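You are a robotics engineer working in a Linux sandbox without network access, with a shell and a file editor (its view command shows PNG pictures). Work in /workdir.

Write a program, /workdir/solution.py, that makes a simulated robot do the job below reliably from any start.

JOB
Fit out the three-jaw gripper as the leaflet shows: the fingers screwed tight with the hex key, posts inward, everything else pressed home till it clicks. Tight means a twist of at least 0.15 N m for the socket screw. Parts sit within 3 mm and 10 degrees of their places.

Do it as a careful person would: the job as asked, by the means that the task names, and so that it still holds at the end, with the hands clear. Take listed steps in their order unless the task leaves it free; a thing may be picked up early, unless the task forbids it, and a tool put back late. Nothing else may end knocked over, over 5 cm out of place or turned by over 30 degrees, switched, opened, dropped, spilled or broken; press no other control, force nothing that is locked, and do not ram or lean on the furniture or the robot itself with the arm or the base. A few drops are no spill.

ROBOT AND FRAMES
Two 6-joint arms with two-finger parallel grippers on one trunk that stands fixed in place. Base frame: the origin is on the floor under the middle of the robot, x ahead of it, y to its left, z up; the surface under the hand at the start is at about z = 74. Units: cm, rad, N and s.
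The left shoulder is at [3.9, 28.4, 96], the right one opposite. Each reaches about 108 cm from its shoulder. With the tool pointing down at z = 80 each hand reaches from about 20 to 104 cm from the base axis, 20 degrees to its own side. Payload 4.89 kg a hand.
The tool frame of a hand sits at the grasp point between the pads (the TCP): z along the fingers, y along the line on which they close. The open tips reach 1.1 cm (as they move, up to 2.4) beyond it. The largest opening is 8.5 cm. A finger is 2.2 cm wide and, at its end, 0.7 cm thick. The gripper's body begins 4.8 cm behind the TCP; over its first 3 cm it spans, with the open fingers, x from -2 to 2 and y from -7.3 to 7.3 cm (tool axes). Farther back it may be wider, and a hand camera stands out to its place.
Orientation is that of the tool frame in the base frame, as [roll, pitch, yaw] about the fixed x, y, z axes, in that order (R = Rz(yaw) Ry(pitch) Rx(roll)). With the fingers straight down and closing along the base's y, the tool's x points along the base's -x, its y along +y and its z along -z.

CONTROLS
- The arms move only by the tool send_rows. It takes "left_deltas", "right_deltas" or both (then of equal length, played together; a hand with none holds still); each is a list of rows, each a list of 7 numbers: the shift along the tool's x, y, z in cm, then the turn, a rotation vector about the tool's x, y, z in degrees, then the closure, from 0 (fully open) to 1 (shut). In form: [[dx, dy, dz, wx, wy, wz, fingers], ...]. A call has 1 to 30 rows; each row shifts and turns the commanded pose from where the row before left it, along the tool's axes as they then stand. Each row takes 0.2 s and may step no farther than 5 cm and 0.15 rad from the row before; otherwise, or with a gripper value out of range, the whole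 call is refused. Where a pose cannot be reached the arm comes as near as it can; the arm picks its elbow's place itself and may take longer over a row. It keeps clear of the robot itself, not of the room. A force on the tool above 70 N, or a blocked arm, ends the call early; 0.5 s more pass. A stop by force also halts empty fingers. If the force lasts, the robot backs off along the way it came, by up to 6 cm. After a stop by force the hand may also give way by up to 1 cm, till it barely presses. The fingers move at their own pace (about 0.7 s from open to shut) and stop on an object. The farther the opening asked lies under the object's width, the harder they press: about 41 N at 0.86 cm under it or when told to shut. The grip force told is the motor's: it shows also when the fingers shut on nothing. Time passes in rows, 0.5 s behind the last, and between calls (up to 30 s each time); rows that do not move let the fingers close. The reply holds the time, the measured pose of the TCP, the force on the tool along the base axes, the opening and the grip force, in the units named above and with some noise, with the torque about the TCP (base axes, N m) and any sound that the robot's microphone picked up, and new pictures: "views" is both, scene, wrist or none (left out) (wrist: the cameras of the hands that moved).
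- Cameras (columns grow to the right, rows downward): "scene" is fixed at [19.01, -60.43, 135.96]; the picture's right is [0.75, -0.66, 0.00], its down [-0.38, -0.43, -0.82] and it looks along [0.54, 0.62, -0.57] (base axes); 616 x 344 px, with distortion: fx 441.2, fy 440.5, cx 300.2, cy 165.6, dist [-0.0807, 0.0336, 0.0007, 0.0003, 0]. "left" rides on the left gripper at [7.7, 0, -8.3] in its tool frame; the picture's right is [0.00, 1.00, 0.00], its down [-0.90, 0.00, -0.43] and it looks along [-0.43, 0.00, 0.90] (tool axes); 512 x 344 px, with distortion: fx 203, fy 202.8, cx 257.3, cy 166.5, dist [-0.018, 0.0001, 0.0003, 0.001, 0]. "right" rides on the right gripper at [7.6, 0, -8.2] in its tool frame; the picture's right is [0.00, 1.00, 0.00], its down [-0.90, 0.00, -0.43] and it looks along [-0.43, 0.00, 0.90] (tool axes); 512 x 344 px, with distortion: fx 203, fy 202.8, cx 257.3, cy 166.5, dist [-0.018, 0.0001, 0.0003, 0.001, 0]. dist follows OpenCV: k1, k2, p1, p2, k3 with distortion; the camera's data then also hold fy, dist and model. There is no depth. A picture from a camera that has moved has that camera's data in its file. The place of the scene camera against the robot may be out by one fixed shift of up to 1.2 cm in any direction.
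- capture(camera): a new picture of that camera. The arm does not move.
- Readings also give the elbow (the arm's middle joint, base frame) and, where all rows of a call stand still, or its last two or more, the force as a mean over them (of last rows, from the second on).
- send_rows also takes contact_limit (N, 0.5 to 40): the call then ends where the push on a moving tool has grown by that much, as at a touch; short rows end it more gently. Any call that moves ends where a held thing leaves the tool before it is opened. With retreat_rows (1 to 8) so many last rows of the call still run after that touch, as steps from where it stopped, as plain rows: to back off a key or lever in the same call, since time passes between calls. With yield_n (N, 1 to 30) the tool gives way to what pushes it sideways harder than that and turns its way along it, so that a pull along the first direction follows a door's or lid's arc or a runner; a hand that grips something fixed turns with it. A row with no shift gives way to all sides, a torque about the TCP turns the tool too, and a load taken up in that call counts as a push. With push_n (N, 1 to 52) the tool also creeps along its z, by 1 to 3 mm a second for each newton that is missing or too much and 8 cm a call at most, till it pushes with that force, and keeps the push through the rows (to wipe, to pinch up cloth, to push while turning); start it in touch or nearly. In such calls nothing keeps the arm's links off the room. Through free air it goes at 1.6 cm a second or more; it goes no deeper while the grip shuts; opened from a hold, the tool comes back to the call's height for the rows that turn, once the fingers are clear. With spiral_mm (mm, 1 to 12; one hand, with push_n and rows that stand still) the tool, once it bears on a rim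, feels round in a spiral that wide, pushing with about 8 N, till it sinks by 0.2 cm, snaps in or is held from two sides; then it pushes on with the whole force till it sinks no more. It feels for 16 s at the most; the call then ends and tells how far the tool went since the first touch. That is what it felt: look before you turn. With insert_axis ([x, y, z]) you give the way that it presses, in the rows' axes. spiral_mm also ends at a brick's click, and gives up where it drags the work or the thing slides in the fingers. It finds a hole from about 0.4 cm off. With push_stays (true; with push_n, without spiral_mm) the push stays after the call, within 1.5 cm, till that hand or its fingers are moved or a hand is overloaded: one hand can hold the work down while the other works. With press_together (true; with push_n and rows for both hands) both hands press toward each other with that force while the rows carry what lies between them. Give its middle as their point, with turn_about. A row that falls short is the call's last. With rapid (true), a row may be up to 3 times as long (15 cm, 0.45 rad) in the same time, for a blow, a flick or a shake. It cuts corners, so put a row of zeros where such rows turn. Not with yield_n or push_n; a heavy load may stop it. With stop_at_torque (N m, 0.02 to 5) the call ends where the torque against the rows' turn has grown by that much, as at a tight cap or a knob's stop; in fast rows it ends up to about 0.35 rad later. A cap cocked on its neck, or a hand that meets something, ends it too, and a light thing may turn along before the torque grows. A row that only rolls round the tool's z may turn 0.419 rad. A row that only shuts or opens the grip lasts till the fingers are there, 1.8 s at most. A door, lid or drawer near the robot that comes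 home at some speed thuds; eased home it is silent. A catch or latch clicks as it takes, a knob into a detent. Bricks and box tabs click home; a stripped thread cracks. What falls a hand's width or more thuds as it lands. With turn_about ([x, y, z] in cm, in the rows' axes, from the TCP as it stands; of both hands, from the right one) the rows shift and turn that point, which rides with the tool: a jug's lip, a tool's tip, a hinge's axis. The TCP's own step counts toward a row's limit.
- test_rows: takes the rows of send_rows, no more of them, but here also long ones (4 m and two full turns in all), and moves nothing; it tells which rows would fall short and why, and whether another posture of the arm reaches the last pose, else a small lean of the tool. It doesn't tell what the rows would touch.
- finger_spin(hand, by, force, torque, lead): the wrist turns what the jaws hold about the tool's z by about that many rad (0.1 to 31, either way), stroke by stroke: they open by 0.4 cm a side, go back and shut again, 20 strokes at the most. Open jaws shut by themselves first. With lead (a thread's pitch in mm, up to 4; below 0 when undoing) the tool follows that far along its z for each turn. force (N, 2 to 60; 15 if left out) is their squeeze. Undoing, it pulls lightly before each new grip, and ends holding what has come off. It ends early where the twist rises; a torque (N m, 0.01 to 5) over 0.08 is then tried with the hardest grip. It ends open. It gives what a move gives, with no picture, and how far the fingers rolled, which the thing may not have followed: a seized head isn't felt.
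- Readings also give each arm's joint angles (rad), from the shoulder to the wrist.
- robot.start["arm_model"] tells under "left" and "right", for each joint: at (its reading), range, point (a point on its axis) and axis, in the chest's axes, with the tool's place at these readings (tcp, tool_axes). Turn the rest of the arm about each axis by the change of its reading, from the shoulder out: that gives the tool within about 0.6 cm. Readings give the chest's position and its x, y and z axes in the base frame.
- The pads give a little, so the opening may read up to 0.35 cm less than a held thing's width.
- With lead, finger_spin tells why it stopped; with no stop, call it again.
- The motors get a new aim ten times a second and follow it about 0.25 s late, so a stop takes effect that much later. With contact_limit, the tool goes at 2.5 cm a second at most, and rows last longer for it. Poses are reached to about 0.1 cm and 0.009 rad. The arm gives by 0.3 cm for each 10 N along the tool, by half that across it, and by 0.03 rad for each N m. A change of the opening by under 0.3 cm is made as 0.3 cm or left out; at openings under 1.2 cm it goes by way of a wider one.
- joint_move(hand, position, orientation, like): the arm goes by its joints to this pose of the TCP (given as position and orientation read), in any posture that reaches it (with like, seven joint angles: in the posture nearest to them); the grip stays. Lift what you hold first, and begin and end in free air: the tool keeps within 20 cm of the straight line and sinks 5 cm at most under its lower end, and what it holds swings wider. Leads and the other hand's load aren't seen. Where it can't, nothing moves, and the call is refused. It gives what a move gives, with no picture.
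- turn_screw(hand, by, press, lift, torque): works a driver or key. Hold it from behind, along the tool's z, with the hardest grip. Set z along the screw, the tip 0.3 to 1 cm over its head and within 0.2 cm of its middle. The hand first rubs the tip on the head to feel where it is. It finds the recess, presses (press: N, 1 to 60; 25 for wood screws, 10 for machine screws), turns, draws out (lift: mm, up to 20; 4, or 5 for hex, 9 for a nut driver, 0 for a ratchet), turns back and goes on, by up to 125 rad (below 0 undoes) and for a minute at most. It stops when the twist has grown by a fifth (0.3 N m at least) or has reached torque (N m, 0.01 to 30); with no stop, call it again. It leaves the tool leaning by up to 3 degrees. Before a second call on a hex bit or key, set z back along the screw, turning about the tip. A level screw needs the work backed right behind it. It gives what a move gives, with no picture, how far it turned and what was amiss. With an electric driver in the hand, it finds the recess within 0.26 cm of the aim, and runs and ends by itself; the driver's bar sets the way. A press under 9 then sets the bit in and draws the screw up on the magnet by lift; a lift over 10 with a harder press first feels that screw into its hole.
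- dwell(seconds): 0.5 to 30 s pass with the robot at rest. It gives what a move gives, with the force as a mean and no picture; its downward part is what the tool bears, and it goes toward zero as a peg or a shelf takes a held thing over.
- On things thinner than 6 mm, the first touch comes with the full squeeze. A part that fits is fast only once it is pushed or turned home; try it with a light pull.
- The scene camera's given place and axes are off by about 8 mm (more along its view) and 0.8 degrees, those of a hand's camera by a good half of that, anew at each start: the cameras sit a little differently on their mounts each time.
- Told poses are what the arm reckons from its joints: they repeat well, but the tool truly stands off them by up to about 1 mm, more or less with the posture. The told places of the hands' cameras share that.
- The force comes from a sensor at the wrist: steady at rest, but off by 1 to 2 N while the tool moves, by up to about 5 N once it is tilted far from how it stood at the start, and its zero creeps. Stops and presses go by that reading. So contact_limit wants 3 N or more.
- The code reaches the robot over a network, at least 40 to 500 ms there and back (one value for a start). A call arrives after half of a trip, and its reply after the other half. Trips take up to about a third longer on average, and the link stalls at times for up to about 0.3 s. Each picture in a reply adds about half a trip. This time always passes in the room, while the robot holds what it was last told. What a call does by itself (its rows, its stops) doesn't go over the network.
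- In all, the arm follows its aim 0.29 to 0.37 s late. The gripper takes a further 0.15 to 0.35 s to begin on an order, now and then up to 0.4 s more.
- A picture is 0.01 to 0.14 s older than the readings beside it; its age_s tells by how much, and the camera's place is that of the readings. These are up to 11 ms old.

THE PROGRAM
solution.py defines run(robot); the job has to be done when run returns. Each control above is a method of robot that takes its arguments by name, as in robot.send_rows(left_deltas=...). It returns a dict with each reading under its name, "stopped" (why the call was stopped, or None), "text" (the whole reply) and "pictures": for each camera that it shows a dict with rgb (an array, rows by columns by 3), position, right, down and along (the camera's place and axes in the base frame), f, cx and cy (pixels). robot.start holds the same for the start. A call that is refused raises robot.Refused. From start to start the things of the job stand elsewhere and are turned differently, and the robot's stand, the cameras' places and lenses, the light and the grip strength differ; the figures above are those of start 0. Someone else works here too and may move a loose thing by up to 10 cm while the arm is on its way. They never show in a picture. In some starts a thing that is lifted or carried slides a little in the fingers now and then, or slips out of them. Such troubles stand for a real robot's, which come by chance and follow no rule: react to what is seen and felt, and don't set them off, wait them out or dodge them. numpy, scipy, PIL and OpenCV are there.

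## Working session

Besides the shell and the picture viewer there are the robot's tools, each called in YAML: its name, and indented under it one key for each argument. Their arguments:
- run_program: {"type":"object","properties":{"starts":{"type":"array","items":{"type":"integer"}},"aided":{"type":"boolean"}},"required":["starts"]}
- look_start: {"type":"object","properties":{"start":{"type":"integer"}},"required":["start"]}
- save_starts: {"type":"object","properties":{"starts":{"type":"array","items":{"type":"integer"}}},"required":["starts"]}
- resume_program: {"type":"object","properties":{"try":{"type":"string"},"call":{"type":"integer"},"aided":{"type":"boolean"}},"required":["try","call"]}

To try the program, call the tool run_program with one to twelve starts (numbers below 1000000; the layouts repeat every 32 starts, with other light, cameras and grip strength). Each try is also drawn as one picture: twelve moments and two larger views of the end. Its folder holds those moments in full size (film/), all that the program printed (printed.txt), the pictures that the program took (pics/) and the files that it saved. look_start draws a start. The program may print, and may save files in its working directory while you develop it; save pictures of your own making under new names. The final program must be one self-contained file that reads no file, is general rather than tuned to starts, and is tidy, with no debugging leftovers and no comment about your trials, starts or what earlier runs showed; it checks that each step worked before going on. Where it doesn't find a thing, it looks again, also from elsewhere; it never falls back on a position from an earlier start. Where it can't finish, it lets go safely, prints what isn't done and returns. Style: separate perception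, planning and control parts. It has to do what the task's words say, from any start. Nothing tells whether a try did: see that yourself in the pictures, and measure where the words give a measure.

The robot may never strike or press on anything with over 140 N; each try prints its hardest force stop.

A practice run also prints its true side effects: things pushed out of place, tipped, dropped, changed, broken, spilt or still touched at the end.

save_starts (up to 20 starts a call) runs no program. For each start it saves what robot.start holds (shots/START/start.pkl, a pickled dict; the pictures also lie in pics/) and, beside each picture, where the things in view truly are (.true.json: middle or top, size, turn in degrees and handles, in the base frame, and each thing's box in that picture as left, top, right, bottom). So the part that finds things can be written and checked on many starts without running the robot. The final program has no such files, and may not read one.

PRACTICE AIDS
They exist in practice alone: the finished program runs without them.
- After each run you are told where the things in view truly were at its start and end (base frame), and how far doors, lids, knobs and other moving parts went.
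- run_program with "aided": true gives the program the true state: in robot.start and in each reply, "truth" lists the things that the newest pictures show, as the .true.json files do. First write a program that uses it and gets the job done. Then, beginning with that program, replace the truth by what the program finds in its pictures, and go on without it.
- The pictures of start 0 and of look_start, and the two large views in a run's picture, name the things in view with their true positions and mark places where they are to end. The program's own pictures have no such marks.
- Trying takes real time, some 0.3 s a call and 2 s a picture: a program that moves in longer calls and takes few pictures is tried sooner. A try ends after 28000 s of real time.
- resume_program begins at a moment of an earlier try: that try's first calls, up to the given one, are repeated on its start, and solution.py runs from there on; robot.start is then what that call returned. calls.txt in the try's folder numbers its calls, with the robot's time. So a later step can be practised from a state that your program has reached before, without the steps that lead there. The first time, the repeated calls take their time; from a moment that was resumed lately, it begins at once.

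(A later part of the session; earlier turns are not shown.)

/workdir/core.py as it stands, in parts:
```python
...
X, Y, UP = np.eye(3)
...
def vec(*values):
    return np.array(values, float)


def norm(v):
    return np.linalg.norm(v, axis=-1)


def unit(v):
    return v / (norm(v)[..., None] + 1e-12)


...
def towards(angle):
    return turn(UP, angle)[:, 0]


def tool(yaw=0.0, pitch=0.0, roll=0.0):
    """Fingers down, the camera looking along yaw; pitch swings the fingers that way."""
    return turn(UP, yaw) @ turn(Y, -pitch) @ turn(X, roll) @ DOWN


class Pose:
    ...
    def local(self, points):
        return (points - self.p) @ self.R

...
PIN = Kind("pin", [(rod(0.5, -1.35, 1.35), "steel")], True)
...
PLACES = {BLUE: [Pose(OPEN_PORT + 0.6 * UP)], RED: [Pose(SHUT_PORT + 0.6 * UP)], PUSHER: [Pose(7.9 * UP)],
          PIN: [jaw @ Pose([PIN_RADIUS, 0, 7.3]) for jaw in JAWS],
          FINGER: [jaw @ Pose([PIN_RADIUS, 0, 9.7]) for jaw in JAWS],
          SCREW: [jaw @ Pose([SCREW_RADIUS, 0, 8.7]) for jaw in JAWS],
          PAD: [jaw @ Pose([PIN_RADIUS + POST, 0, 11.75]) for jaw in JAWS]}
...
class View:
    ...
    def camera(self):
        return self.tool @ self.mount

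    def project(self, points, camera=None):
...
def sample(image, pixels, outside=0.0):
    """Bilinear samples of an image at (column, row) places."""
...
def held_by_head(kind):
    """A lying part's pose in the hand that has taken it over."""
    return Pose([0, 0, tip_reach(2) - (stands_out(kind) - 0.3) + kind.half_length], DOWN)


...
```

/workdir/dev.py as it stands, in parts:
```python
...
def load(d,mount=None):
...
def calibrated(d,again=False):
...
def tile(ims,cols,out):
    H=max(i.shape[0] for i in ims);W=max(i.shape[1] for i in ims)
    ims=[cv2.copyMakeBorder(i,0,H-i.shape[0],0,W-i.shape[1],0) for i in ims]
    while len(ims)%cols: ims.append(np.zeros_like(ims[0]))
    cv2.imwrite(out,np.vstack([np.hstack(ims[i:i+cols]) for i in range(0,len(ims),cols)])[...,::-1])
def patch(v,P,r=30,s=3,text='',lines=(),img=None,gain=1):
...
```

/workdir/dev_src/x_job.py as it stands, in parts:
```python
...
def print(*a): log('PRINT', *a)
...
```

```bash
cd /workdir && sed -n '135,178p' runs/019_start3/log.txt | cut -c1-250; cat > t_pin.py <<'E'
from dev import *
d=sys.argv[1]
V,F,mount,_=calibrated(d)
f=open(d+'/pins.pkl','rb'); P={}
while True:
    try: _,n,(p,R)=pickle.load(f); P[n]=Pose(p,R)
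    except EOFError: break
ims=[]
for v in V:
    if v.tag.startswith('pin') and v.n in P:
        p=P[v.n]; print(v.tag,v.n,v.camera.local(p.p).round(1),v.project(p.p).round())
        ims.append(patch(v,p.p,r=45,s=5,text=f'{v.tag} {v.n}'))
tile(ims,3,'v/pins.png')
E
python3 t_pin.py runs/019_start3
```

```text
===== pin
#105  t=305.6 {'views': 'wrist'} | l[17] [72.83, 32.73, 85.43] lean[13.3, -15.1] yaw41.5 F[0.3, -0.7, 0.5] Tz0.1 g8.47/0.1 PIC31 
TRUE sight same=True q=0.42 head=130 pin [ 9.6 25.4  0.5] err [ 0.02 -0.04  0.  ] yaw -50.0 tilt 90
#106  t=307.2 {} | l[2] [72.9, 32.46, 79.24] lean[13.2, -15.2] yaw40.7 F[0.6, -0.5, 0.2] Tz0.08 g8.47/0.0 
#107  t=309.4 {'contact_limit': 5} | l[6] [72.91, 32.46, 76.3] lean[13.1, -15.3] yaw40.7 F[-0.3, -0.8, 0.4] Tz0.08 g8.47/0.1 
#108  t=310.9 {'views': 'wrist'} | l[3] [72.91, 32.46, 76.31] lean[13.1, -15.3] yaw40.7 F[-0.3, -0.8, 0.5] Tz0.07 g8.47/0.0 PIC32 
#109  t=312.5 {} | l[3] [72.86, 32.38, 85.22] lean[13.1, -15.3] yaw40.7 F[0.2, -1.0, -0.3] Tz0.07 g8.47/0.1 
#110  t=315.3 {} | l[9] [73.08, 32.58, 78.98] lean[0.0, -0.2] yaw40.5 F[0.0, -0.8, 0.6] Tz-0.01 g8.47/0.1 
#111  t=317.4 {'contact_limit': 5} | l[6] [73.07, 32.55, 76.01] lean[0.0, -0.2] yaw40.5 F[-0.3, -0.5, 0.4] Tz0.02 g8.47/0.0 
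#112  t=319.0 {'views': 'wrist'} | l[3] [73.08, 32.55, 76.02] lean[0.0, -0.2] yaw40.5 F[-0.3, -0.3, 0.3] Tz0.02 g8.47/0.2 PIC33 
#113  t=320.4 {} | l[2] [73.0, 32.58, 84.93] lean[0.0, -0.4] yaw40.5 F[-0.3, -0.6, 0.0] Tz-0.01 g8.47/0.1 
PIN head agreement 1.0 {'name': 'dowel pin', 'centre': [67.1, 27.5, 74.5], 'size': [1.0, 1.0, 2.7], 'yaw': -50.0, 'tilt': 90, 'foot_top_z': [74.0, 75.0]}
#114  t=325.2 {'views': 'wrist'} | l[19] [67.82, 26.67, 84.51] lean[0.1, -0.4] yaw-49.3 F[-0.1, -0.6, 0.3] Tz0.03 g2.64/0.1 PIC34 
TRUE sight same=True q=0.39 head=131 pin [ 9.7 25.4  0.5] err [ 0.11 -0.1   0.  ] yaw -50.0 tilt 90
#115  t=326.8 {} | l[2] [67.91, 26.59, 81.53] lean[-0.0, -0.3] yaw-48.8 F[-0.3, -0.7, 0.5] Tz0.0 g2.64/0.1 
#116  t=330.4 {'contact_limit': 5} | l[13] [67.93, 26.6, 76.55] lean[-0.0, -0.3] yaw-48.8 F[-0.1, -0.7, 0.6] Tz0.01 g2.64/0.1 
#117  t=332.1 {} | l[1] [67.93, 26.6, 76.55] lean[0.0, -0.4] yaw-48.8 F[0.0, -0.8, 0.7] Tz0.01 g0.99/34.7 
#118  t=333.9 {} | l[4] [67.87, 26.61, 84.54] lean[-0.0, -0.3] yaw-48.8 F[-0.1, -0.2, -0.9] Tz-0.01 g0.99/34.9 
#119  t=340.2 {} | l[27] [41.57, 3.08, 90.66] lean[-45.0, -0.4] yaw90.2 F[0.0, -0.1, 0.1] Tz-0.02 g0.99/35.3 
#120  t=343.4 {} | r[11] [41.33, -2.79, 93.95] lean[45.1, 0.5] yaw0.2 F[0.1, -2.3, -0.4] Tz-0.06 g2.75/0.1 
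#121  t=344.9 {} | r[3] [41.58, -2.8, 93.73] lean[45.2, 0.3] yaw0.1 F[-0.2, -2.8, -0.2] Tz-0.08 g2.75/0.0 
#122  t=347.3 {'contact_limit': 5} | r[7] [41.59, -0.95, 91.97] lean[45.2, 0.3] yaw0.1 F[-0.3, -3.0, -0.2] Tz-0.1 g2.75/0.0 
#123  t=349.0 {} | r[1] [41.6, -1.0, 91.92] lean[45.0, 0.3] yaw0.1 F[-0.1, -4.6, 0.6] Tz-0.1 g0.99/34.9 
#124  t=350.7 {} | l[1] [41.64, 3.0, 90.64] lean[-45.1, -0.4] yaw90.1 F[-0.1, 0.0, -0.2] Tz-0.01 g2.55/0.1 
#125  t=355.6 {} | l[20] [49.9, 34.96, 101.98] lean[-0.1, -0.1] yaw0.3 F[-0.2, -0.9, 0.0] Tz0.0 g2.55/0.1 
#126  t=356.8 {'views': 'wrist'} | r[1] [41.6, -0.94, 91.97] lean[45.2, 0.3] yaw0.1 F[-0.1, -2.2, -0.3] Tz-0.06 g0.99/34.5 PIC35 
HELD pin (array([-0.01, -0.03, -0.27]), 135)
#127  t=360.2 {} | r[12] [62.11, 2.04, 86.1] lean[-0.0, 0.1] yaw30.1 F[0.1, 0.0, 0.6] Tz-0.01 g0.99/34.6 
#128  t=362.6 {'contact_limit': 4} | r[13] [62.09, 2.04, 85.14] lean[0.0, 0.1] yaw30.1 F[0.5, 0.2, 2.2] Tz-0.01 g0.99/35.5 
      >> stopped in row 8 (right hand): the force on the tool changed by as much as was asked; the commanded pose now lies on the row's line, as far along as the tool got
#129  t=367.0 {'push_n': 14, 'spiral_mm': 4} | r[4] [62.05, 1.97, 83.9] lean[-0.0, 0.1] yaw30.1 F[0.2, 0.3, 2.1] Tz-0.02 g0.99/34.7 
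      >> the right tool went since the first touch: [-0.03, -0.09, -1.23] / stopped in row 4 (right hand): it sank and bears again, or is held from two sides; the commanded pose is now the measured one
#130  t=368.5 {} | r[1] [62.04, 1.98, 83.9] lean[-0.0, 0.1] yaw30.1 F[0.2, 0.3, 1.1] Tz-0.02 g2.16/0.0 
#131  t=370.1 {} | r[3] [62.0, 1.96, 87.81] lean[-0.0, 0.1] yaw30.1 F[-0.3, 0.1, -0.2] Tz-0.03 g2.16/0.0 
#132  t=371.2 {} | r[1] [62.03, 1.97, 86.88] lean[-0.1, 0.2] yaw30.1 F[0.1, 0.2, 1.1] Tz-0.02 g2.16/0.0 
#133  t=373.0 {} | r[1] [62.03, 1.97, 86.87] lean[-0.0, 0.1] yaw30.1 F[-0.1, 0.0, 1.3] Tz-0.02 g0.0/28.3 
#134  t=376.3 {'contact_limit': 4} | r[12] [62.08, 1.93, 85.14] lean[-0.0, 0.1] yaw30.1 F[0.4, 0.0, 1.5] Tz-0.01 g0.0/28.1 
      >> stopped in row 12 (right hand): the force on the tool changed by as much as was asked; the commanded pose now lies on the row's line, as far along as the tool got
#135  t=378.0 {'push_n': 20} | r[4] [62.09, 1.93, 85.13] lean[0.0, 0.0] yaw30.1 F[-3.7, -3.2, 19.6] Tz0.0 g0.0/25.4 
#136  t=379.8 {'push_n': 34} | r[4] [62.09, 1.93, 85.12] lean[0.1, -0.1] yaw30.1 F[-7.8, -5.2, 34.2] Tz0.0 g0.0/24.6 
#137  t=381.4 {} | r[3] [62.08, 1.91, 87.53] lean[-0.0, 0.1] yaw30.1 F[0.3, -0.2, -0.1] Tz-0.04 g0.0/28.0 
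PRINT pin proud 0.07 clicks 0
#138  t=382.5 {'views': 'wrist'} | r[1] [62.08, 1.91, 87.52] lean[-0.0, 0.1] yaw30.1 F[0.4, -0.2, 0.1] Tz-0.04 g0.0/28.4 PIC36 
TRUE mounted pin [ 4.5 -0.   7.3] err [ 0.04  0.01 -0.  ] yaw 121.0 tilt 180
pin20 108 [-0.1 -3.1  6.9] [256.  75.]
pin0 112 [-0.1 -4.2  9.1] [256.  73.]
pin20 143 [-0.1 -3.2  7. ] [254.  73.]
pin0 147 [-0.1 -4.2  9.1] [254.  73.]
pin20 179 [-0.2 -3.2  7. ] [252.  74.]
pin0 183 [-0.1 -4.2  9.1] [254.  73.]
```

View /workdir/v/pins.png

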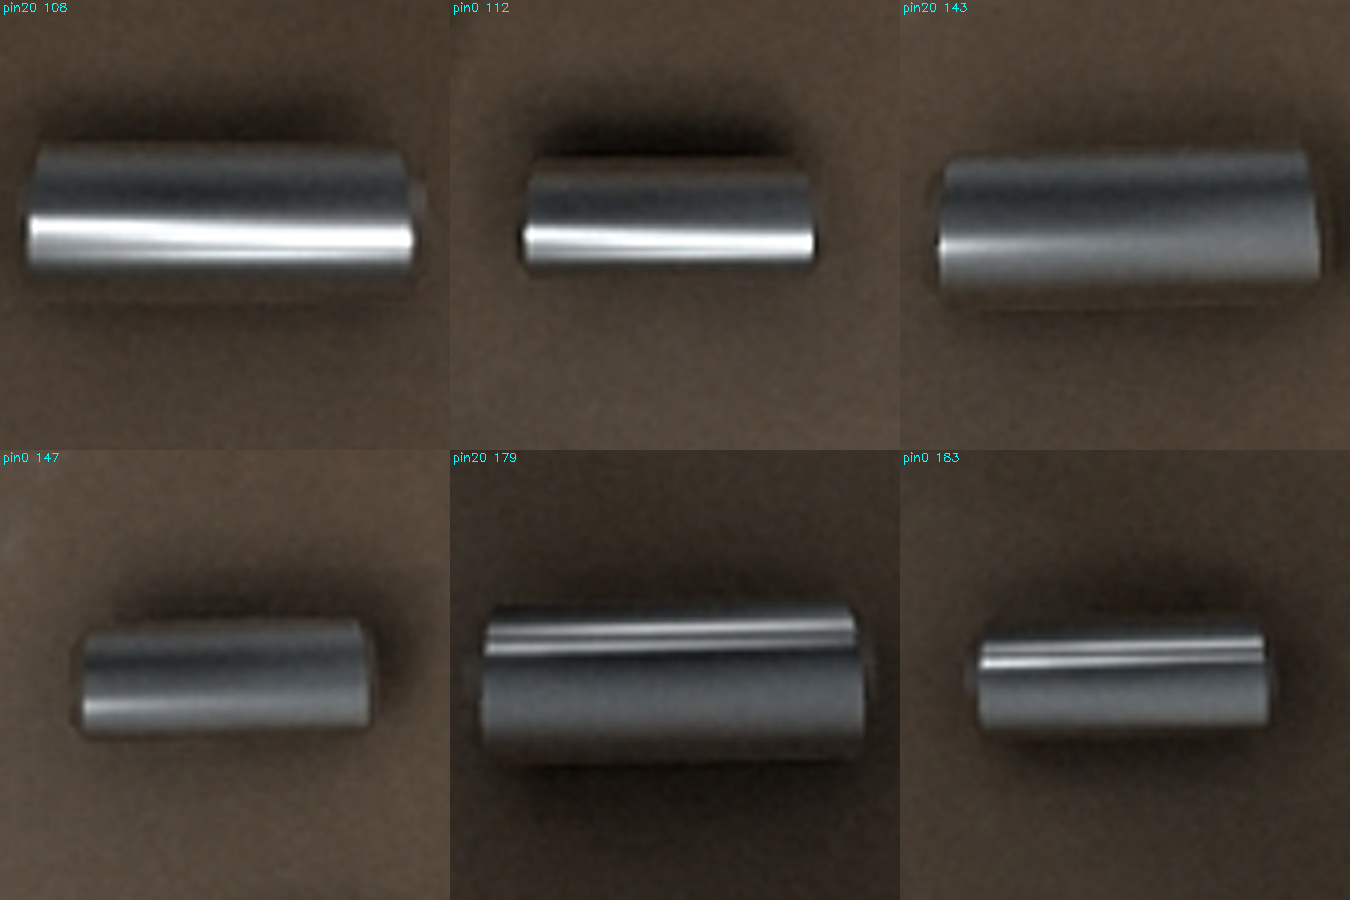

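```bash
cd /workdir && ls -t v | head -60 | tr '\n' ' '; cat > t_pin2.py <<'E'
from dev import *
d=sys.argv[1]
V,F,mount,_=calibrated(d)
ims=[]
for v in V:
    if v.tag in('in hand pin','mounted pin'):
        p=v.tool@held_by_head(PIN).p if 'hand' in v.tag else min((F[v.hand]@pl for pl in PLACES[PIN]),key=lambda q:norm(q.p-v.tool.p)).p+1.0*UP
        ims.append(patch(v,p,r=45,s=5,text=f'{v.tag} {v.n}'))
tile(ims,3,'v/pins.png')
E
python3 t_pin2.py runs/019_start3
```

```text
pins.png a.png m.png m3.png m2.png f5right.png f5left.png f4right.png f4left.png f3right.png f3left.png f2right.png f2left.png f1right.png f1left.png f0right.png f0left.png fit8.png fit1.png d20_left.png d19_right.png d19_scene.png d18_left.png d17_right.png d17_scene.png d16_left.png d15_right.png d15_scene.png d14_left.png d13_left.png d12_left.png d11_left.png d10_left.png d09_left.png d08_right.png d07_right.png d06_right.png d05_right.png d04_right.png d03_right.png d02_right.png d01_right.png d00_right.png b.png 
```

View /workdir/v/pins.png

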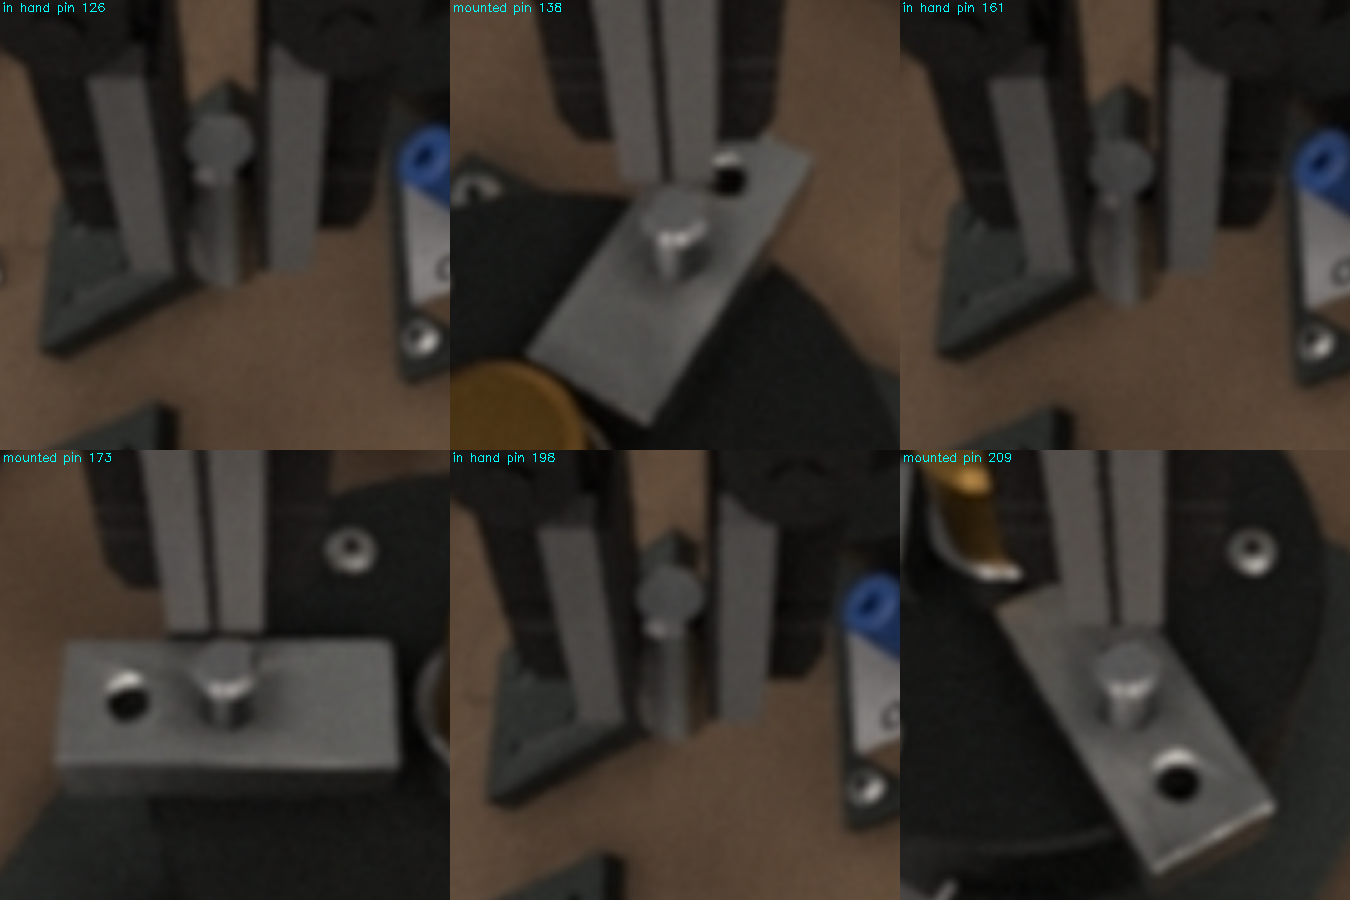

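```bash
cd /workdir && for d in runs/00[5-9]* runs/01[0-4]*; do echo "== $d $(ls $d | tr '\n' ' ')"; grep -i -n "pin" $d/log.txt 2>/dev/null | head -12 | cut -c1-240; done
```

```text
== runs/005_start27 calls.txt data.pkl film film.png pics printed.txt solution.py 
== runs/006_start27 calls.txt film film.png pics printed.txt solution.py 
== runs/007_start27 calls.txt data.pkl film film.png log.txt pics printed.txt solution.py 
13:  truth dowel pin [57.0, -3.1, 83.3] -87.0 180
79:  truth dowel pin [57.0, -3.0, 81.3] -86.0 180
82:  truth dowel pin [57.0, -3.0, 81.3] -86.0 180
== runs/008_start27 calls.txt data.pkl film film.png log.txt pics printed.txt solution.py 
9:  truth dowel pin [57.0, -3.0, 81.3] -86.0 180
== runs/009_start27 calls.txt data.pkl film film.png log.txt pics printed.txt solution.py 
28:  truth dowel pin [38.0, 13.4, 74.5] -87.0 90
58:  truth dowel pin [57.0, -3.0, 81.3] -86.0 180
75:  truth dowel pin [57.0, -3.0, 81.3] -86.0 180
90:  truth dowel pin [57.0, -3.0, 81.3] -86.0 180
== runs/010_start27 calls.txt data.pkl film film.png log.txt pics printed.txt solution.py 
16:  truth dowel pin [50.3, -7.0, 83.1] -122.0 1
28:  truth dowel pin [50.2, -6.8, 82.5] -124.0 3
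37:  truth dowel pin [50.2, -6.9, 81.3] -130.0 1
== runs/011_start27 calls.txt data.pkl film film.png log.txt pics printed.txt solution.py 
== runs/012_start27 calls.txt data.pkl film film.png log.txt pics printed.txt solution.py 
== runs/013_start27 calls.txt data.pkl film film.png log.txt pics printed.txt solution.py 
== runs/014_start27 calls.txt data.pkl film film.png log.txt pics printed.txt solution.py 
```

```bash
cd /workdir && cut -c1-260 runs/010_start27/log.txt | head -60; echo; sed -n '1,12p;70,90p' runs/007_start27/log.txt | cut -c1-260; cat shots/0/pics/*left*.true.json 2>/dev/null | head -c 1500
```

```text
above r p [37.84, 4.09, 80.47] e [-0.03, -0.06, -0.03] 0.23 F [-0.7, -0.4, 0.6] gap 2.44 0.0 t 4.4
above l p [39.99, 34.95, 99.93] e [-0.01, -0.05, -0.07] 0.32 F [0.2, -0.3, 0.2] gap 8.53 0.1 t 4.4
down r p [37.86, 4.11, 76.47] e [-0.01, -0.04, -0.03] 0.23 F [-0.3, 0.1, 0.2] gap 2.44 0.0 t 6.4
jaw r p [37.86, 4.11, 76.47] e [-0.01, -0.04, -0.03] 0.23 F [0.1, 0.1, 0.2] gap 0.99 37.1 t 8.2
present r p [40.01, -3.12, 96.64] e [0.01, -0.01, -0.08] 0.3 F [4.1, -2.8, 0.0] gap 0.99 37.3 t 14.7
near l p [39.98, 3.49, 100.53] e [-0.02, -0.01, 0.03] 0.14 F [-0.7, -0.7, -1.0] gap 2.55 0.1 t 17.8
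reach l p [39.95, 0.98, 98.02] e [-0.05, -0.05, -0.01] 0.14 F [-0.9, -0.7, -0.3] gap 2.55 0.0 t 19.7
jaw l p [39.96, 1.0, 98.02] e [-0.04, -0.03, -0.01] 0.14 F [-0.8, -0.6, -0.4] gap 0.99 37.2 t 21.4
jaw r p [40.01, -3.13, 96.64] e [0.01, -0.02, -0.08] 0.29 F [3.9, -2.8, -0.2] gap 2.52 0.2 t 23.4
left it r p [40.0, -5.97, 98.06] e [0.0, -0.03, -0.07] 0.34 F [4.3, -2.5, 0.2] gap 2.52 0.1 t 24.5
 r p [39.98, -8.07, 101.6] e [-0.02, -0.01, -0.07] 0.34 F [3.4, -2.6, 0.4] gap 2.52 0.0 t 26.3
jaw r p [39.98, -8.05, 101.62] e [-0.02, 0.01, -0.05] 0.25 F [3.5, -2.3, 0.3] gap 8.53 0.0 t 28.2
inspect r p [39.98, -5.21, 96.73] e [-0.02, -0.01, -0.01] 0.22 F [3.2, -3.5, 1.0] gap 8.53 0.1 t 29.6
park r p [40.03, -35.05, 100.0] e [0.03, -0.05, 0.0] 0.1 F [0.4, 0.3, -0.3] gap 8.53 0.1 t 33.6
over l p [50.21, -6.95, 86.06] e [-0.04, -0.05, 0.01] 0.19 F [0.1, -0.4, 0.1] gap 0.99 36.8 t 36.4
  truth dowel pin [50.3, -7.0, 83.1] -122.0 1
probe l p [50.24, -6.94, 85.56] e [-0.01, -0.04, 2.51] 0.19 F [0.1, -0.2, 0.6] gap 0.99 36.6 t 38.5
    >> ['stopped in row 6 (left hand): touch; ']
depth -0.009999999999990905
push8 l p [50.24, -6.94, 85.56] e [0.0, 0.0, 0.0] 0.0 F [-1.5, 1.0, 7.2] gap 0.99 37.0 t 40.2
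depth -0.01
push12 l p [50.24, -6.94, 85.55] e [0.0, 0.0, -0.01] 0.11 F [-2.5, 1.9, 11.6] gap 0.99 37.2 t 42.0
depth 0.0
push16 l p [50.26, -6.94, 85.52] e [0.02, 0.0, -0.03] 0.0 F [-2.6, 2.2, 15.5] gap 0.99 37.5 t 43.8
depth 0.03
jaw l p [50.27, -6.94, 85.47] e [0.01, 0.0, -0.05] 0.23 F [-0.1, -0.3, 0.6] gap 2.23 0.1 t 45.7
 l p [50.26, -6.92, 88.8] e [0.0, 0.02, -0.72] 0.15 F [0.4, -0.3, -0.1] gap 2.23 0.1 t 46.9
  truth dowel pin [50.2, -6.8, 82.5] -124.0 3
over top l p [50.19, -6.98, 85.81] e [-0.06, -0.08, 0.01] 0.15 F [-0.1, -0.7, 0.7] gap 2.23 0.1 t 48.2
jaw l p [50.21, -6.95, 85.94] e [-0.04, -0.05, 0.14] 0.19 F [0.2, -0.2, 3.5] gap 0.0 29.7 t 49.9
touch top l p [50.25, -6.97, 85.89] e [0.0, -0.07, 1.59] 0.15 F [0.1, -0.3, 0.4] gap 0.0 29.5 t 51.4
    >> ['stopped in row 3 (left hand): touch; ']
top15 l p [50.34, -6.94, 85.47] e [0.09, 0.03, -0.42] 0.26 F [-0.4, 1.8, 12.7] gap 0.0 26.8 t 53.1
top30 l p [50.37, -6.93, 85.03] e [0.03, 0.01, -0.44] 0.06 F [-2.8, 4.0, 29.3] gap 0.0 27.3 t 54.9
    >> ['heard: snap']
off l p [50.22, -6.95, 87.77] e [-0.15, -0.02, -1.26] 0.49 F [-0.2, -0.9, -0.1] gap 0.0 29.9 t 56.0
  truth dowel pin [50.2, -6.9, 81.3] -130.0 1
above finger l p [39.92, 34.86, 100.15] e [-0.08, -0.14, 0.15] 0.61 F [0.0, -0.7, 0.3] gap 0.0 29.4 t 59.9
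above finger r p [52.9, -21.15, 82.51] e [0.0, -0.05, -0.04] 0.25 F [-0.4, -0.1, -0.1] gap 3.65 0.0 t 59.9
 r p [52.9, -21.15, 76.53] e [0.0, -0.05, -0.02] 0.25 F [0.3, -0.4, 0.7] gap 3.65 0.0 t 61.9
jaw r p [52.89, -21.17, 76.48] e [-0.01, -0.07, -0.07] 0.25 F [1.0, -0.6, 0.0] gap 2.0 36.9 t 63.5
 r p [52.91, -21.18, 92.55] e [0.01, -0.08, 0.0] 0.25 F [-0.2, 0.4, -1.2] gap 2.0 37.0 t 65.4
over r p [50.25, -6.97, 85.62] e [0.0, -0.07, -0.08] 0.32 F [0.2, -1.1, -0.5] gap 2.0 36.6 t 70.3
  truth gripper finger [50.2, -7.0, 85.4] -120.0 0
probe r p [50.23, -6.94, 83.89] e [-0.02, -0.04, 1.19] 0.35 F [-0.1, -0.4, 1.7] gap 2.0 37.3 t 74.0
    >> ['stopped in row 14 (right hand): touch; ']
depth 1.3100000000000023
push5 r p [50.24, -6.93, 83.88] e [0.01, 0.01, -0.01] 0.13 F [-0.4, -0.9, 3.5] gap 2.0 37.3 t 75.7
depth 1.32
push10 r p [50.24, -6.93, 83.88] e [0.0, 0.0, 0.0] 0.17 F [-1.8, -1.9, 8.6] gap 2.0 37.0 t 77.5
depth 1.32
push20 r p [50.24, -6.93, 83.88] e [0.0, 0.0, 0.0] 0.11 F [-4.0, -3.0, 17.8] gap 2.0 36.7 t 79.2
depth 1.32
jaw r p [50.25, -6.93, 83.88] e [0.01, 0.0, 0.0] 0.0 F [0.1, -0.7, 1.2] gap 3.45 0.1 t 81.4
 r p [50.23, -6.97, 87.08] e [-0.01, -0.04, -0.8] 0.3 F [0.1, -0.3, -0.3] gap 3.45 0.0 t 82.5
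  truth gripper finger [50.3, -6.9, 83.7] -120.0 0
 r p [50.21, -6.97, 95.08] e [-0.02, 0.0, 0.0] 0.3 F [0.7, 0.5, -1.0] gap 3.45 0.0 t 84.0
above l p [31.02, 22.27, 80.73] e [-0.21, -0.1, 0.23] 0.88 F [0.0, 0.0, 0.5] gap 2.67 0.0 t 88.0
above r p [39.9, -34.97, 100.16] e [-0.1, 0.03, 0.16] 0.41 F [0.6, -0.5, -0.4] gap 3.45 0.0 t 88.0
down l p [30.96, 22.28, 76.62] e [-0.27, -0.09, 0.12] 0.88 F [0.4, -0.1, 0.5] gap 2.67 0.1 t 90.0

above r p [37.69, 2.02, 80.44] e [-0.04, -0.03, -0.06] 0.25 F [-0.3, -0.1, 0.5] gap 2.44 0.0 t 4.4
above l p [40.01, 34.98, 99.99] e [0.01, -0.02, -0.01] 0.32 F [0.1, 0.0, 0.0] gap 8.53 0.1 t 4.4
down r p [37.71, 1.99, 76.43] e [-0.02, -0.06, -0.07] 0.21 F [0.1, -0.1, 0.7] gap 2.44 0.1 t 6.4
jaw r p [37.71, 2.0, 76.44] e [-0.02, -0.05, -0.06] 0.21 F [0.0, 0.4, 0.0] gap 0.99 36.9 t 8.2
present r p [39.99, -3.11, 96.67] e [-0.01, 0.0, -0.05] 0.05 F [3.8, -3.3, 1.0] gap 0.99 36.6 t 11.5
near l p [39.96, 3.45, 100.47] e [-0.04, 0.02, 0.04] 0.18 F [-0.8, -0.4, -0.6] gap 2.55 0.0 t 14.4
reach l p [40.02, 0.94, 97.93] e [0.02, -0.01, -0.02] 0.04 F [-1.1, -0.7, -0.7] gap 2.55 0.2 t 16.3
jaw l p [40.03, 0.95, 97.93] e [0.03, -0.0, -0.02] 0.04 F [-1.1, -0.6, -0.7] gap 0.99 36.5 t 18.0
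jaw r p [39.99, -3.11, 96.67] e [-0.01, 0.0, -0.05] 0.12 F [2.5, -2.7, 0.6] gap 2.52 0.0 t 19.9
left it r p [40.03, -5.92, 98.07] e [0.03, 0.02, -0.06] 0.11 F [4.3, -2.3, 0.5] gap 2.52 0.1 t 21.0
park r p [40.04, -35.02, 100.02] e [0.04, -0.02, 0.02] 0.15 F [-0.1, 0.5, -0.4] gap 2.52 0.1 t 25.6
over l p [56.99, -3.01, 85.93] e [-0.01, -0.01, -0.02] 0.24 F [0.5, -0.4, 0.7] gap 0.99 36.6 t 28.1
 l p [56.95, -3.03, 85.72] e [-0.05, -0.03, -0.03] 0.3 F [0.2, -0.3, 0.5] gap 0.99 36.9 t 84.1
probe l p [57.0, -3.04, 85.18] e [0.0, -0.04, 0.43] 0.29 F [0.6, 0.0, 1.2] gap 0.99 36.6 t 86.9
    >> ["stopped in row 10 (left hand): the force on the tool changed by as much as was asked; the commanded pose now lies on the row's line, as far along as the tool got"]
up l p [57.0, -3.04, 86.01] e [0.0, 0.0, 0.06] 0.11 F [0.1, -0.3, 0.3] gap 0.99 36.0 t 88.1
 l p [56.98, -3.04, 85.77] e [-0.02, -0.04, 0.02] 0.2 F [0.4, -0.4, 0.4] gap 0.99 36.7 t 89.2
probe l p [57.01, -3.01, 85.14] e [0.01, -0.01, 1.39] 0.2 F [0.4, 0.2, 0.5] gap 0.99 36.3 t 92.3
    >> ["stopped in row 11 (left hand): the force on the tool changed by as much as was asked; the commanded pose now lies on the row's line, as far along as the tool got"]
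push15 l p [57.04, -3.0, 83.91] e [0.03, 0.01, -1.23] 0.34 F [-1.4, 1.7, 14.6] gap 0.99 36.7 t 94.3
push30 l p [57.05, -2.99, 83.84] e [0.01, 0.01, -0.07] 0.11 F [-4.2, 3.9, 29.9] gap 0.99 37.1 t 96.2
  truth dowel pin [57.0, -3.0, 81.3] -86.0 180
jaw l p [57.15, -3.0, 83.84] e [0.1, -0.01, 0.0] 0.0 F [-0.1, -0.6, 0.6] gap 2.55 0.0 t 98.3
 l p [57.04, -2.99, 86.5] e [-0.01, 0.0, -1.34] 0.0 F [0.1, 0.0, 0.2] gap 2.55 0.0 t 99.5
  truth dowel pin [57.0, -3.0, 81.3] -86.0 180
{"time_s": 0.0, "things": [{"name": "gripper finger", "centre": [73.0, -39.4, 76.3], "size": [5.2, 2.0, 4.6], "yaw": 14.0, "tilt": 0, "foot_top_z": [74.0, 78.6], "box": [-6, 193, 31, 214]}, {"name": "gripper finger", "centre": [73.0, -16.1, 76.3], "size": [5.2, 2.0, 4.6], "yaw": -17.0, "tilt": 0, "foot_top_z": [74.0, 78.6], "box": [94, 193, 113, 214]}, {"name": "gripper finger", "centre": [58.5, -26.1, 76.3], "size": [5.2, 2.0, 4.6], "yaw": 130.0, "tilt": 0, "foot_top_z": [74.0, 78.6], "box": [18, 138, 54, 163]}, {"name": "brass pusher", "centre": [66.4, -23.1, 75.2], "size": [2.4, 2.4, 3.4], "yaw": -150.0, "tilt": 90, "foot_top_z": [74.0, 76.4], "box": [59, 174, 78, 190]}, {"name": "blue air coupling", "centre": [84.1, 9.4, 74.8], "size": [1.6, 1.8, 3.6], "yaw": -94.0, "tilt": 90, "foot_top_z": [74.0, 75.6], "box": [207, 234, 222, 242]}, {"name": "red air coupling", "centre": [57.0, 10.0, 74.8], "size": [1.6, 1.8, 3.6], "yaw": 86.0, "tilt": 90, "foot_top_z": [74.0, 75.6], "box": [195, 137, 214, 146]}, {"name": "dowel pin", "centre": [64.7, 4.4, 75.3], "size": [1.0, 1.0, 2.7], "yaw": -147.0, "tilt": 90, "foot_top_z": [74.8, 75.8], "box": [178, 169, 189, 180]}, {"name": "dowel pin", "centre": [58.1, -2.7, 74.5], "size": [1.0, 1.0, 2.7], "yaw": -54.0, "tilt": 90, "foot_top_z": [74.0, 75.0], "box": [141,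 142, 152, 151]}, {"name": "dowel pin", "centre": [83.5, 28.6, 74.5], "size": [1.0, 1.0, 2.7], "yaw": -64.0, "tilt": 90, "foot_top_z": [74.0, 75.0], "box": [281, 232, 291, 238]},
```

```bash
cd /workdir && ls runs/010_start27/pics runs/009_start27/pics | head -70 | tr '\n' ' '; grep -n "inspect" -A6 -B8 runs/010_start27/solution.py | tail -40; sed -n 20,60p runs/009_start27/log.txt | cut -c1-200
```

```text
runs/009_start27/pics: 151_left.json 151_left.png 154_left.json 154_left.png 158_left.json 158_left.png 165_left.json 165_left.png 166_left.json 166_left.png 170_left.json 170_left.png 170_right.json 170_right.png 172_left.json 172_left.png 173_left.json 173_left.png 174_right.json 174_right.png 177_right.json 177_right.png 179_left.json 179_left.png 180_right.json 180_right.png 182_right.json 182_right.png 189_right.json 189_right.png 197_right.json 197_right.png  runs/010_start27/pics: 000_left.json 000_left.png 000_right.json 000_right.png 000_scene.json 000_scene.png 001_left.json 001_left.png 001_right.json 001_right.png 004_right.json 004_right.png 005_right.json 005_right.png 007_left.json 007_left.png 009_left.json 009_left.png 012_right.json 012_right.png 013_left.json 013_left.png 017_right.json 017_right.png 020_left.json 020_left.png 028_left.json 028_left.png 035_left.json 035_left.png 036_left.json 036_left.png 036_right.json 036_right.png 039_right.json 61-        c=[t for t in s.D[-1][1]['truth'] if name in t['name']]
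62-        t=min(c,key=lambda t:np.linalg.norm(np.array(t['centre'][:2])-near[:2])) if c else None
63-        if t: log('  truth',t['name'],t['centre'],t['yaw'],t['tilt'])
64-        return t
65-def yaws(a,b):
66-    n=max(1,int(np.ceil(abs(b-a)/90))); return [a+(b-a)*(i+1)/n for i in range(n)]
67-M=np.array([40,0,97.])
68-def vpose(h,yaw): return Rx(-45*SIDE[h])@tool(yaw)
69:def pick_hand(c,A,centre,yaw,L,hold_from,deep,zaxis,dia,inspect=False):
70-    """A takes the part from hold_from cm (from head) on; B then takes deep cm of the head"""
71-    B=OTHER[A]; a=Rz(yaw)@[1,0,0]; head=np.array([centre[0],centre[1],74+zaxis])-a*L/2
72-    ty=wrap(yaw) if abs(wrap(yaw))<=90 else wrap(yaw+180); Q=tool(ty)
73-    p=head+a*(hold_from+1.1); p[2]=76.5
74-    c.grip[A]=clo(dia+1.4)
75-    c.move({A:[(np.r_[c.cmd[A][0][:2],95],tool()),(p+UP*15,Q),(p+UP*4,Q)],B:[([40,35*SIDE[B],100],tool())]},views='wrist',tag='above')
--
78-    zB=vpose(B,0)[:,2]
79-    QA=[vpose(A,y) for y in (90,-90)]; QA=max(QA,key=lambda q:(q@aA)@zB); QB=vpose(B,0)
80-    pA=M-QA@hA; pB=M+zB*(deep-2.4)
81-    c.grip[B]=clo(dia+1.6)
82-    c.move({A:[(p+UP*3,Q),(p+UP*16,Q),(pA-QA[:,2]*3,QA),(pA,QA)]},views='wrist',tag='present')
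83-    c.move({B:[(pB-zB*10,QB),(pB-zB*3.5,QB)]},views='wrist',tag='near')
84-    c.go(B,pB,step=1,tag='reach'); c.jaw(B,0,views='wrist'); c.jaw(A,dia+1.5)
85-    c.go(A,pA-QA[:,2]*3-zB*-1,views='wrist',tag='left it'); c.snap(B,'inB')
86:    if inspect:
87-        T=M+zB*1.8; cam=T-QA[:,2]*14
88-        Qi=QA
89-        sx=1 if QA[:,0]@zB>0 else -1
90-        c.move({A:[(pA-QA[:,2]*7,QA)]}); c.jaw(A,8.5)
91:        c.move({A:[(T-QA@(CAMP+CAMA*13),QA)]},views='wrist',tag='inspect')
92-    c.move({A:[(pA-QA[:,2]*10,QA),([40,35*SIDE[A],100],tool())]},tag='park')
93-    return B
94-FX=np.array([52.5,-3.0,0])
95-
96-def sync(c,h): c.cmd[h]=(c.pose(h)[0],c.cmd[h][1])
97-def top_press(c,h,top,Q,forces=(10,20,35)):
 l p [37.92, 14.11, 76.9] e [-0.08, 0.11, -0.1] 0.27 F [0.2, 0.1, 0.3] gap 0.99 37.1 t 250.9
    >> ['stops so far: 3, the hardest at 70 N']
 l p [37.95, 14.05, 76.5] e [-0.05, 0.05, 0.02] 0.26 F [-0.6, -1.1, 3.0] gap 0.99 36.9 t 252.2
    >> ['stops so far: 3, the hardest at 70 N']
jaw l p [37.96, 14.05, 76.41] e [-0.04, 0.05, -0.07] 0.27 F [0.4, -0.2, 0.5] gap 2.55 0.2 t 254.0
    >> ['stops so far: 3, the hardest at 70 N']
 l p [37.84, 14.08, 90.42] e [-0.16, 0.08, -0.06] 0.32 F [0.3, -0.3, 0.3] gap 2.55 0.0 t 255.7
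    >> ['stops so far: 3, the hardest at 70 N']
  truth dowel pin [38.0, 13.4, 74.5] -87.0 90
close l p [37.98, 13.88, 75.51] e [-0.02, 0.03, 7.22] 0.61 F [-0.6, -0.4, 3.4] gap 8.53 0.4 t 260.4
    >> ['stops so far: 4, the hardest at 70 N', 'stopped in row 18 (left hand): the force on the tool passed its limit at 70 N (the readings are from after the stop); the commanded pose is now the mea
 l p [37.98, 13.9, 89.5] e [0.0, 0.02, -0.01] 0.64 F [-0.7, -0.5, -0.8] gap 8.53 0.0 t 262.3
    >> ['stops so far: 4, the hardest at 70 N']
 l p [39.91, 19.99, 97.98] e [-0.09, -0.01, -0.02] 0.57 F [0.1, -0.1, 0.1] gap 8.53 0.1 t 265.6
    >> ['stops so far: 4, the hardest at 70 N']
above l p [37.93, 14.39, 80.42] e [-0.02, -0.06, -0.08] 0.18 F [-0.2, 0.2, 0.8] gap 2.35 0.1 t 269.6
above r p [40.0, -34.96, 100.01] e [0.0, 0.04, 0.01] 0.27 F [-0.2, 0.4, 0.3] gap 3.92 0.0 t 269.6
    >> ['stops so far: 4, the hardest at 70 N']
down l p [38.03, 14.42, 76.64] e [0.08, -0.03, 0.14] 0.42 F [1.7, 0.1, 7.6] gap 2.67 20.5 t 272.3
    >> ['stops so far: 4, the hardest at 70 N']
jaw l p [37.99, 14.41, 76.65] e [0.04, -0.04, 0.15] 0.44 F [1.0, 0.2, 7.5] gap 2.67 36.1 t 274.1
    >> ['stops so far: 4, the hardest at 70 N']
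present l p [40.04, 3.09, 96.7] e [0.04, -0.02, -0.02] 0.48 F [-0.8, -0.3, -0.6] gap 2.67 35.7 t 277.3
    >> ['stops so far: 4, the hardest at 70 N']
near r p [39.94, -3.47, 100.55] e [-0.06, 0.03, 0.05] 0.38 F [3.8, -3.0, 0.5] gap 2.64 0.1 t 280.3
    >> ['stops so far: 4, the hardest at 70 N']
reach r p [39.97, -0.99, 98.04] e [-0.03, 0.04, 0.01] 0.23 F [3.4, -2.7, 0.8] gap 2.64 0.0 t 282.2
    >> ['stops so far: 4, the hardest at 70 N']
jaw r p [39.98, -1.02, 98.05] e [-0.02, 0.01, 0.02] 0.14 F [4.0, -3.4, 0.5] gap 0.0 26.4 t 283.8
    >> ['stops so far: 4, the hardest at 70 N']
jaw l p [40.03, 3.12, 96.66] e [0.03, 0.01, -0.06] 0.51 F [-1.1, 0.0, -0.5] gap 2.67 17.9 t 285.7
    >> ['stops so far: 4, the hardest at 70 N']
left it l p [39.99, 5.95, 98.06] e [-0.01, 0.01, -0.07] 0.51 F [-0.8, -0.6, -0.9] gap 2.67 17.2 t 286.9
    >> ['stops so far: 4, the hardest at 70 N']
park l p [39.81, 35.04, 99.91] e [-0.19, 0.04, -0.09] 0.51 F [0.0, 0.0, 0.3] gap 2.67 17.9 t 291.4
    >> ['stops so far: 4, the hardest at 70 N']
over r p [50.26, -6.8, 86.1] e [0.01, 0.1, 0.05] 0.26 F [0.9, 0.5, 0.7] gap 0.0 26.5 t 294.1
    >> ['stops so far: 4, the hardest at 70 N']
  truth dowel pin [57.0, -3.0, 81.3] -86.0 180
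probe r p [50.21, -6.84, 83.8] e [-0.04, 0.06, 0.75] 0.26 F [-0.1, 1.2, 1.0] gap 0.0 25.9 t 298.6
    >> ['stops so far: 4, the hardest at 70 N', 'stopped in row 17 (right hand): touch; ']
```

```bash
cd /workdir && cat > t_pin3.py <<'E'
from dev import *
ims=[]
for f,c in (('runs/010_start27/pics/017_right.png',(256,166)),('runs/010_start27/pics/012_right.png',(256,90)),('runs/010_start27/pics/013_left.png',(256,90)),('runs/010_start27/pics/035_left.png',(256,100))):
    im=cv2.imread(f)[...,::-1]; x,y=c
    ims.append(cv2.resize(im[y-60:y+60,x-70:x+70],None,fx=5,fy=5,interpolation=cv2.INTER_CUBIC))
tile(ims,2,'v/pins.png')
E
python3 t_pin3.py
```

```text
(no output)
```

View /workdir/v/pins.png

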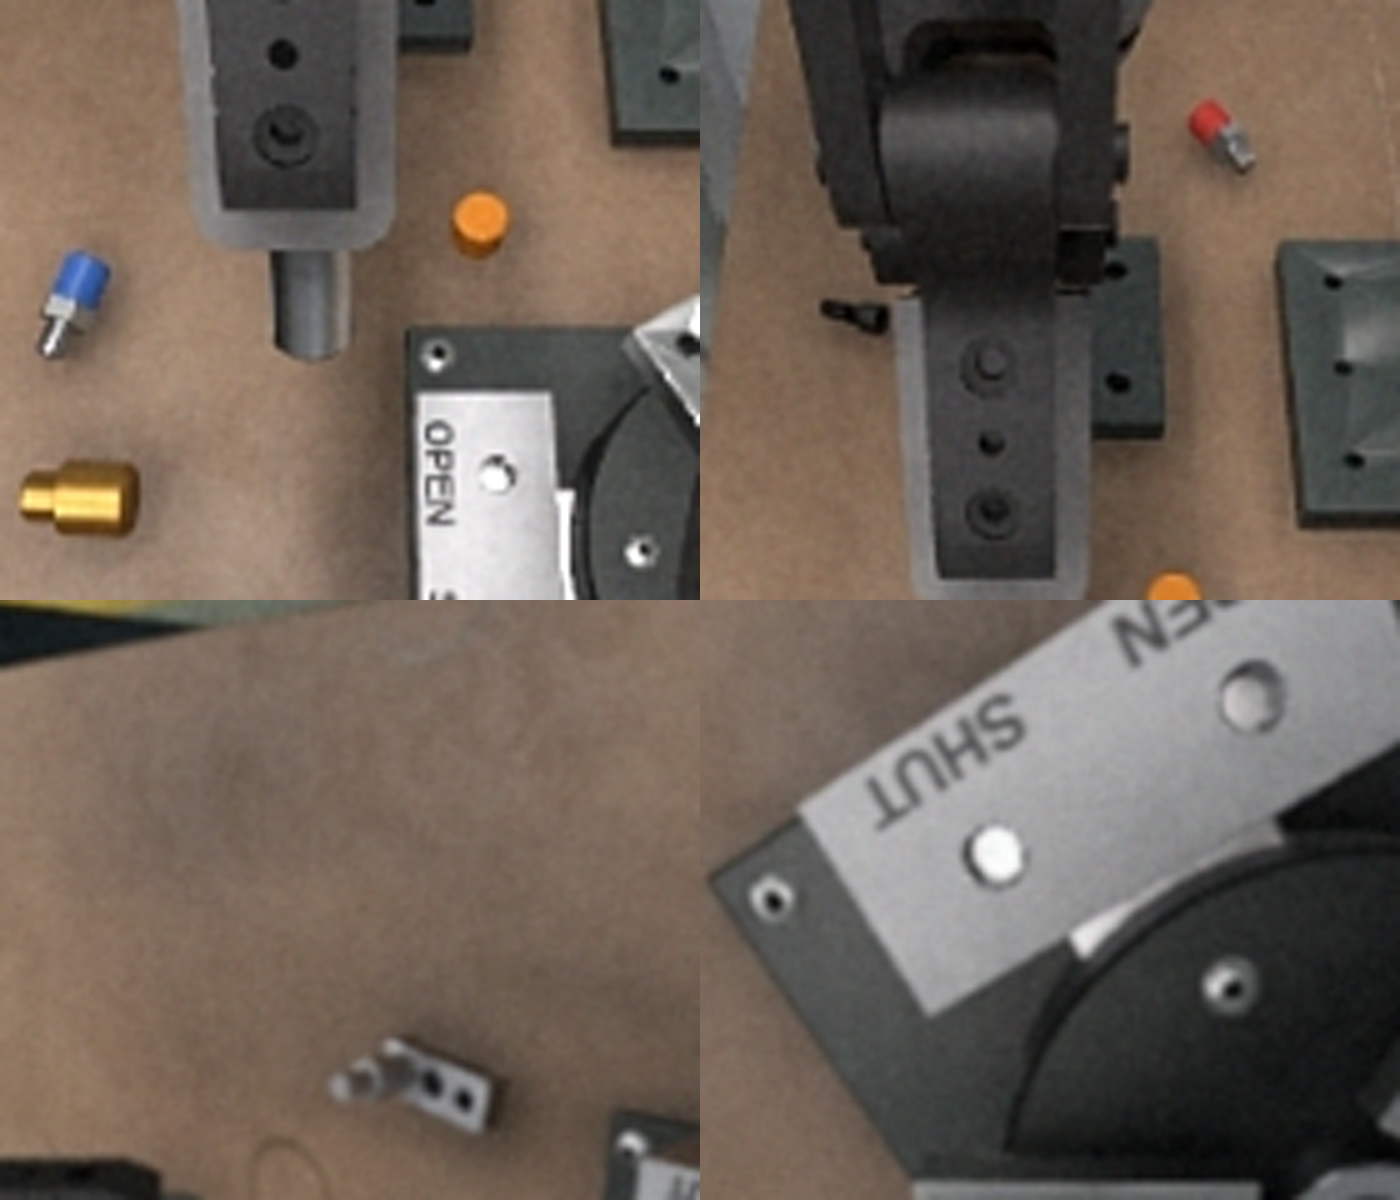

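```bash
cd /workdir && cat > t_pin.py <<'E'
from dev import *
ims=[]
for d in sys.argv[1:]:
    V,F,mount,_=calibrated(d)
    f=open(d+'/pins.pkl','rb'); P={}
    while True:
        try: _,n,(p,R)=pickle.load(f); P[n]=Pose(p,R)
        except EOFError: break
    for v in V:
        if v.tag.startswith('pin') and v.n in P:
            p=P[v.n]; t=min([t for t in v.truth if 'pin' in t['name']],key=lambda t:norm(vec(*t['centre'])-p.p))
            a=p.R[:,2]*np.sign(p.R[:,2]@towards(t['yaw']))
            b=unit(np.cross(a,v.camera.p-p.p))
            s,u=np.meshgrid(np.linspace(-1.9,1.9,660),np.linspace(-0.9,0.9,312))
            im=sample(v.rgb,v.project(p.p+s[...,None]*a+u[...,None]*b))
            im=np.clip(255*(im/ np.quantile(im,0.8)*0.6)**0.8,0,255).astype('u1'); cv2.putText(im,f'{v.tag} {v.n} head ->',(2,11),0,0.4,(0,255,255),1); ims.append(im)
tile(ims,2,'v/pins.png')
E
python3 t_pin.py runs/019_start3
```

```text
(no output)
```

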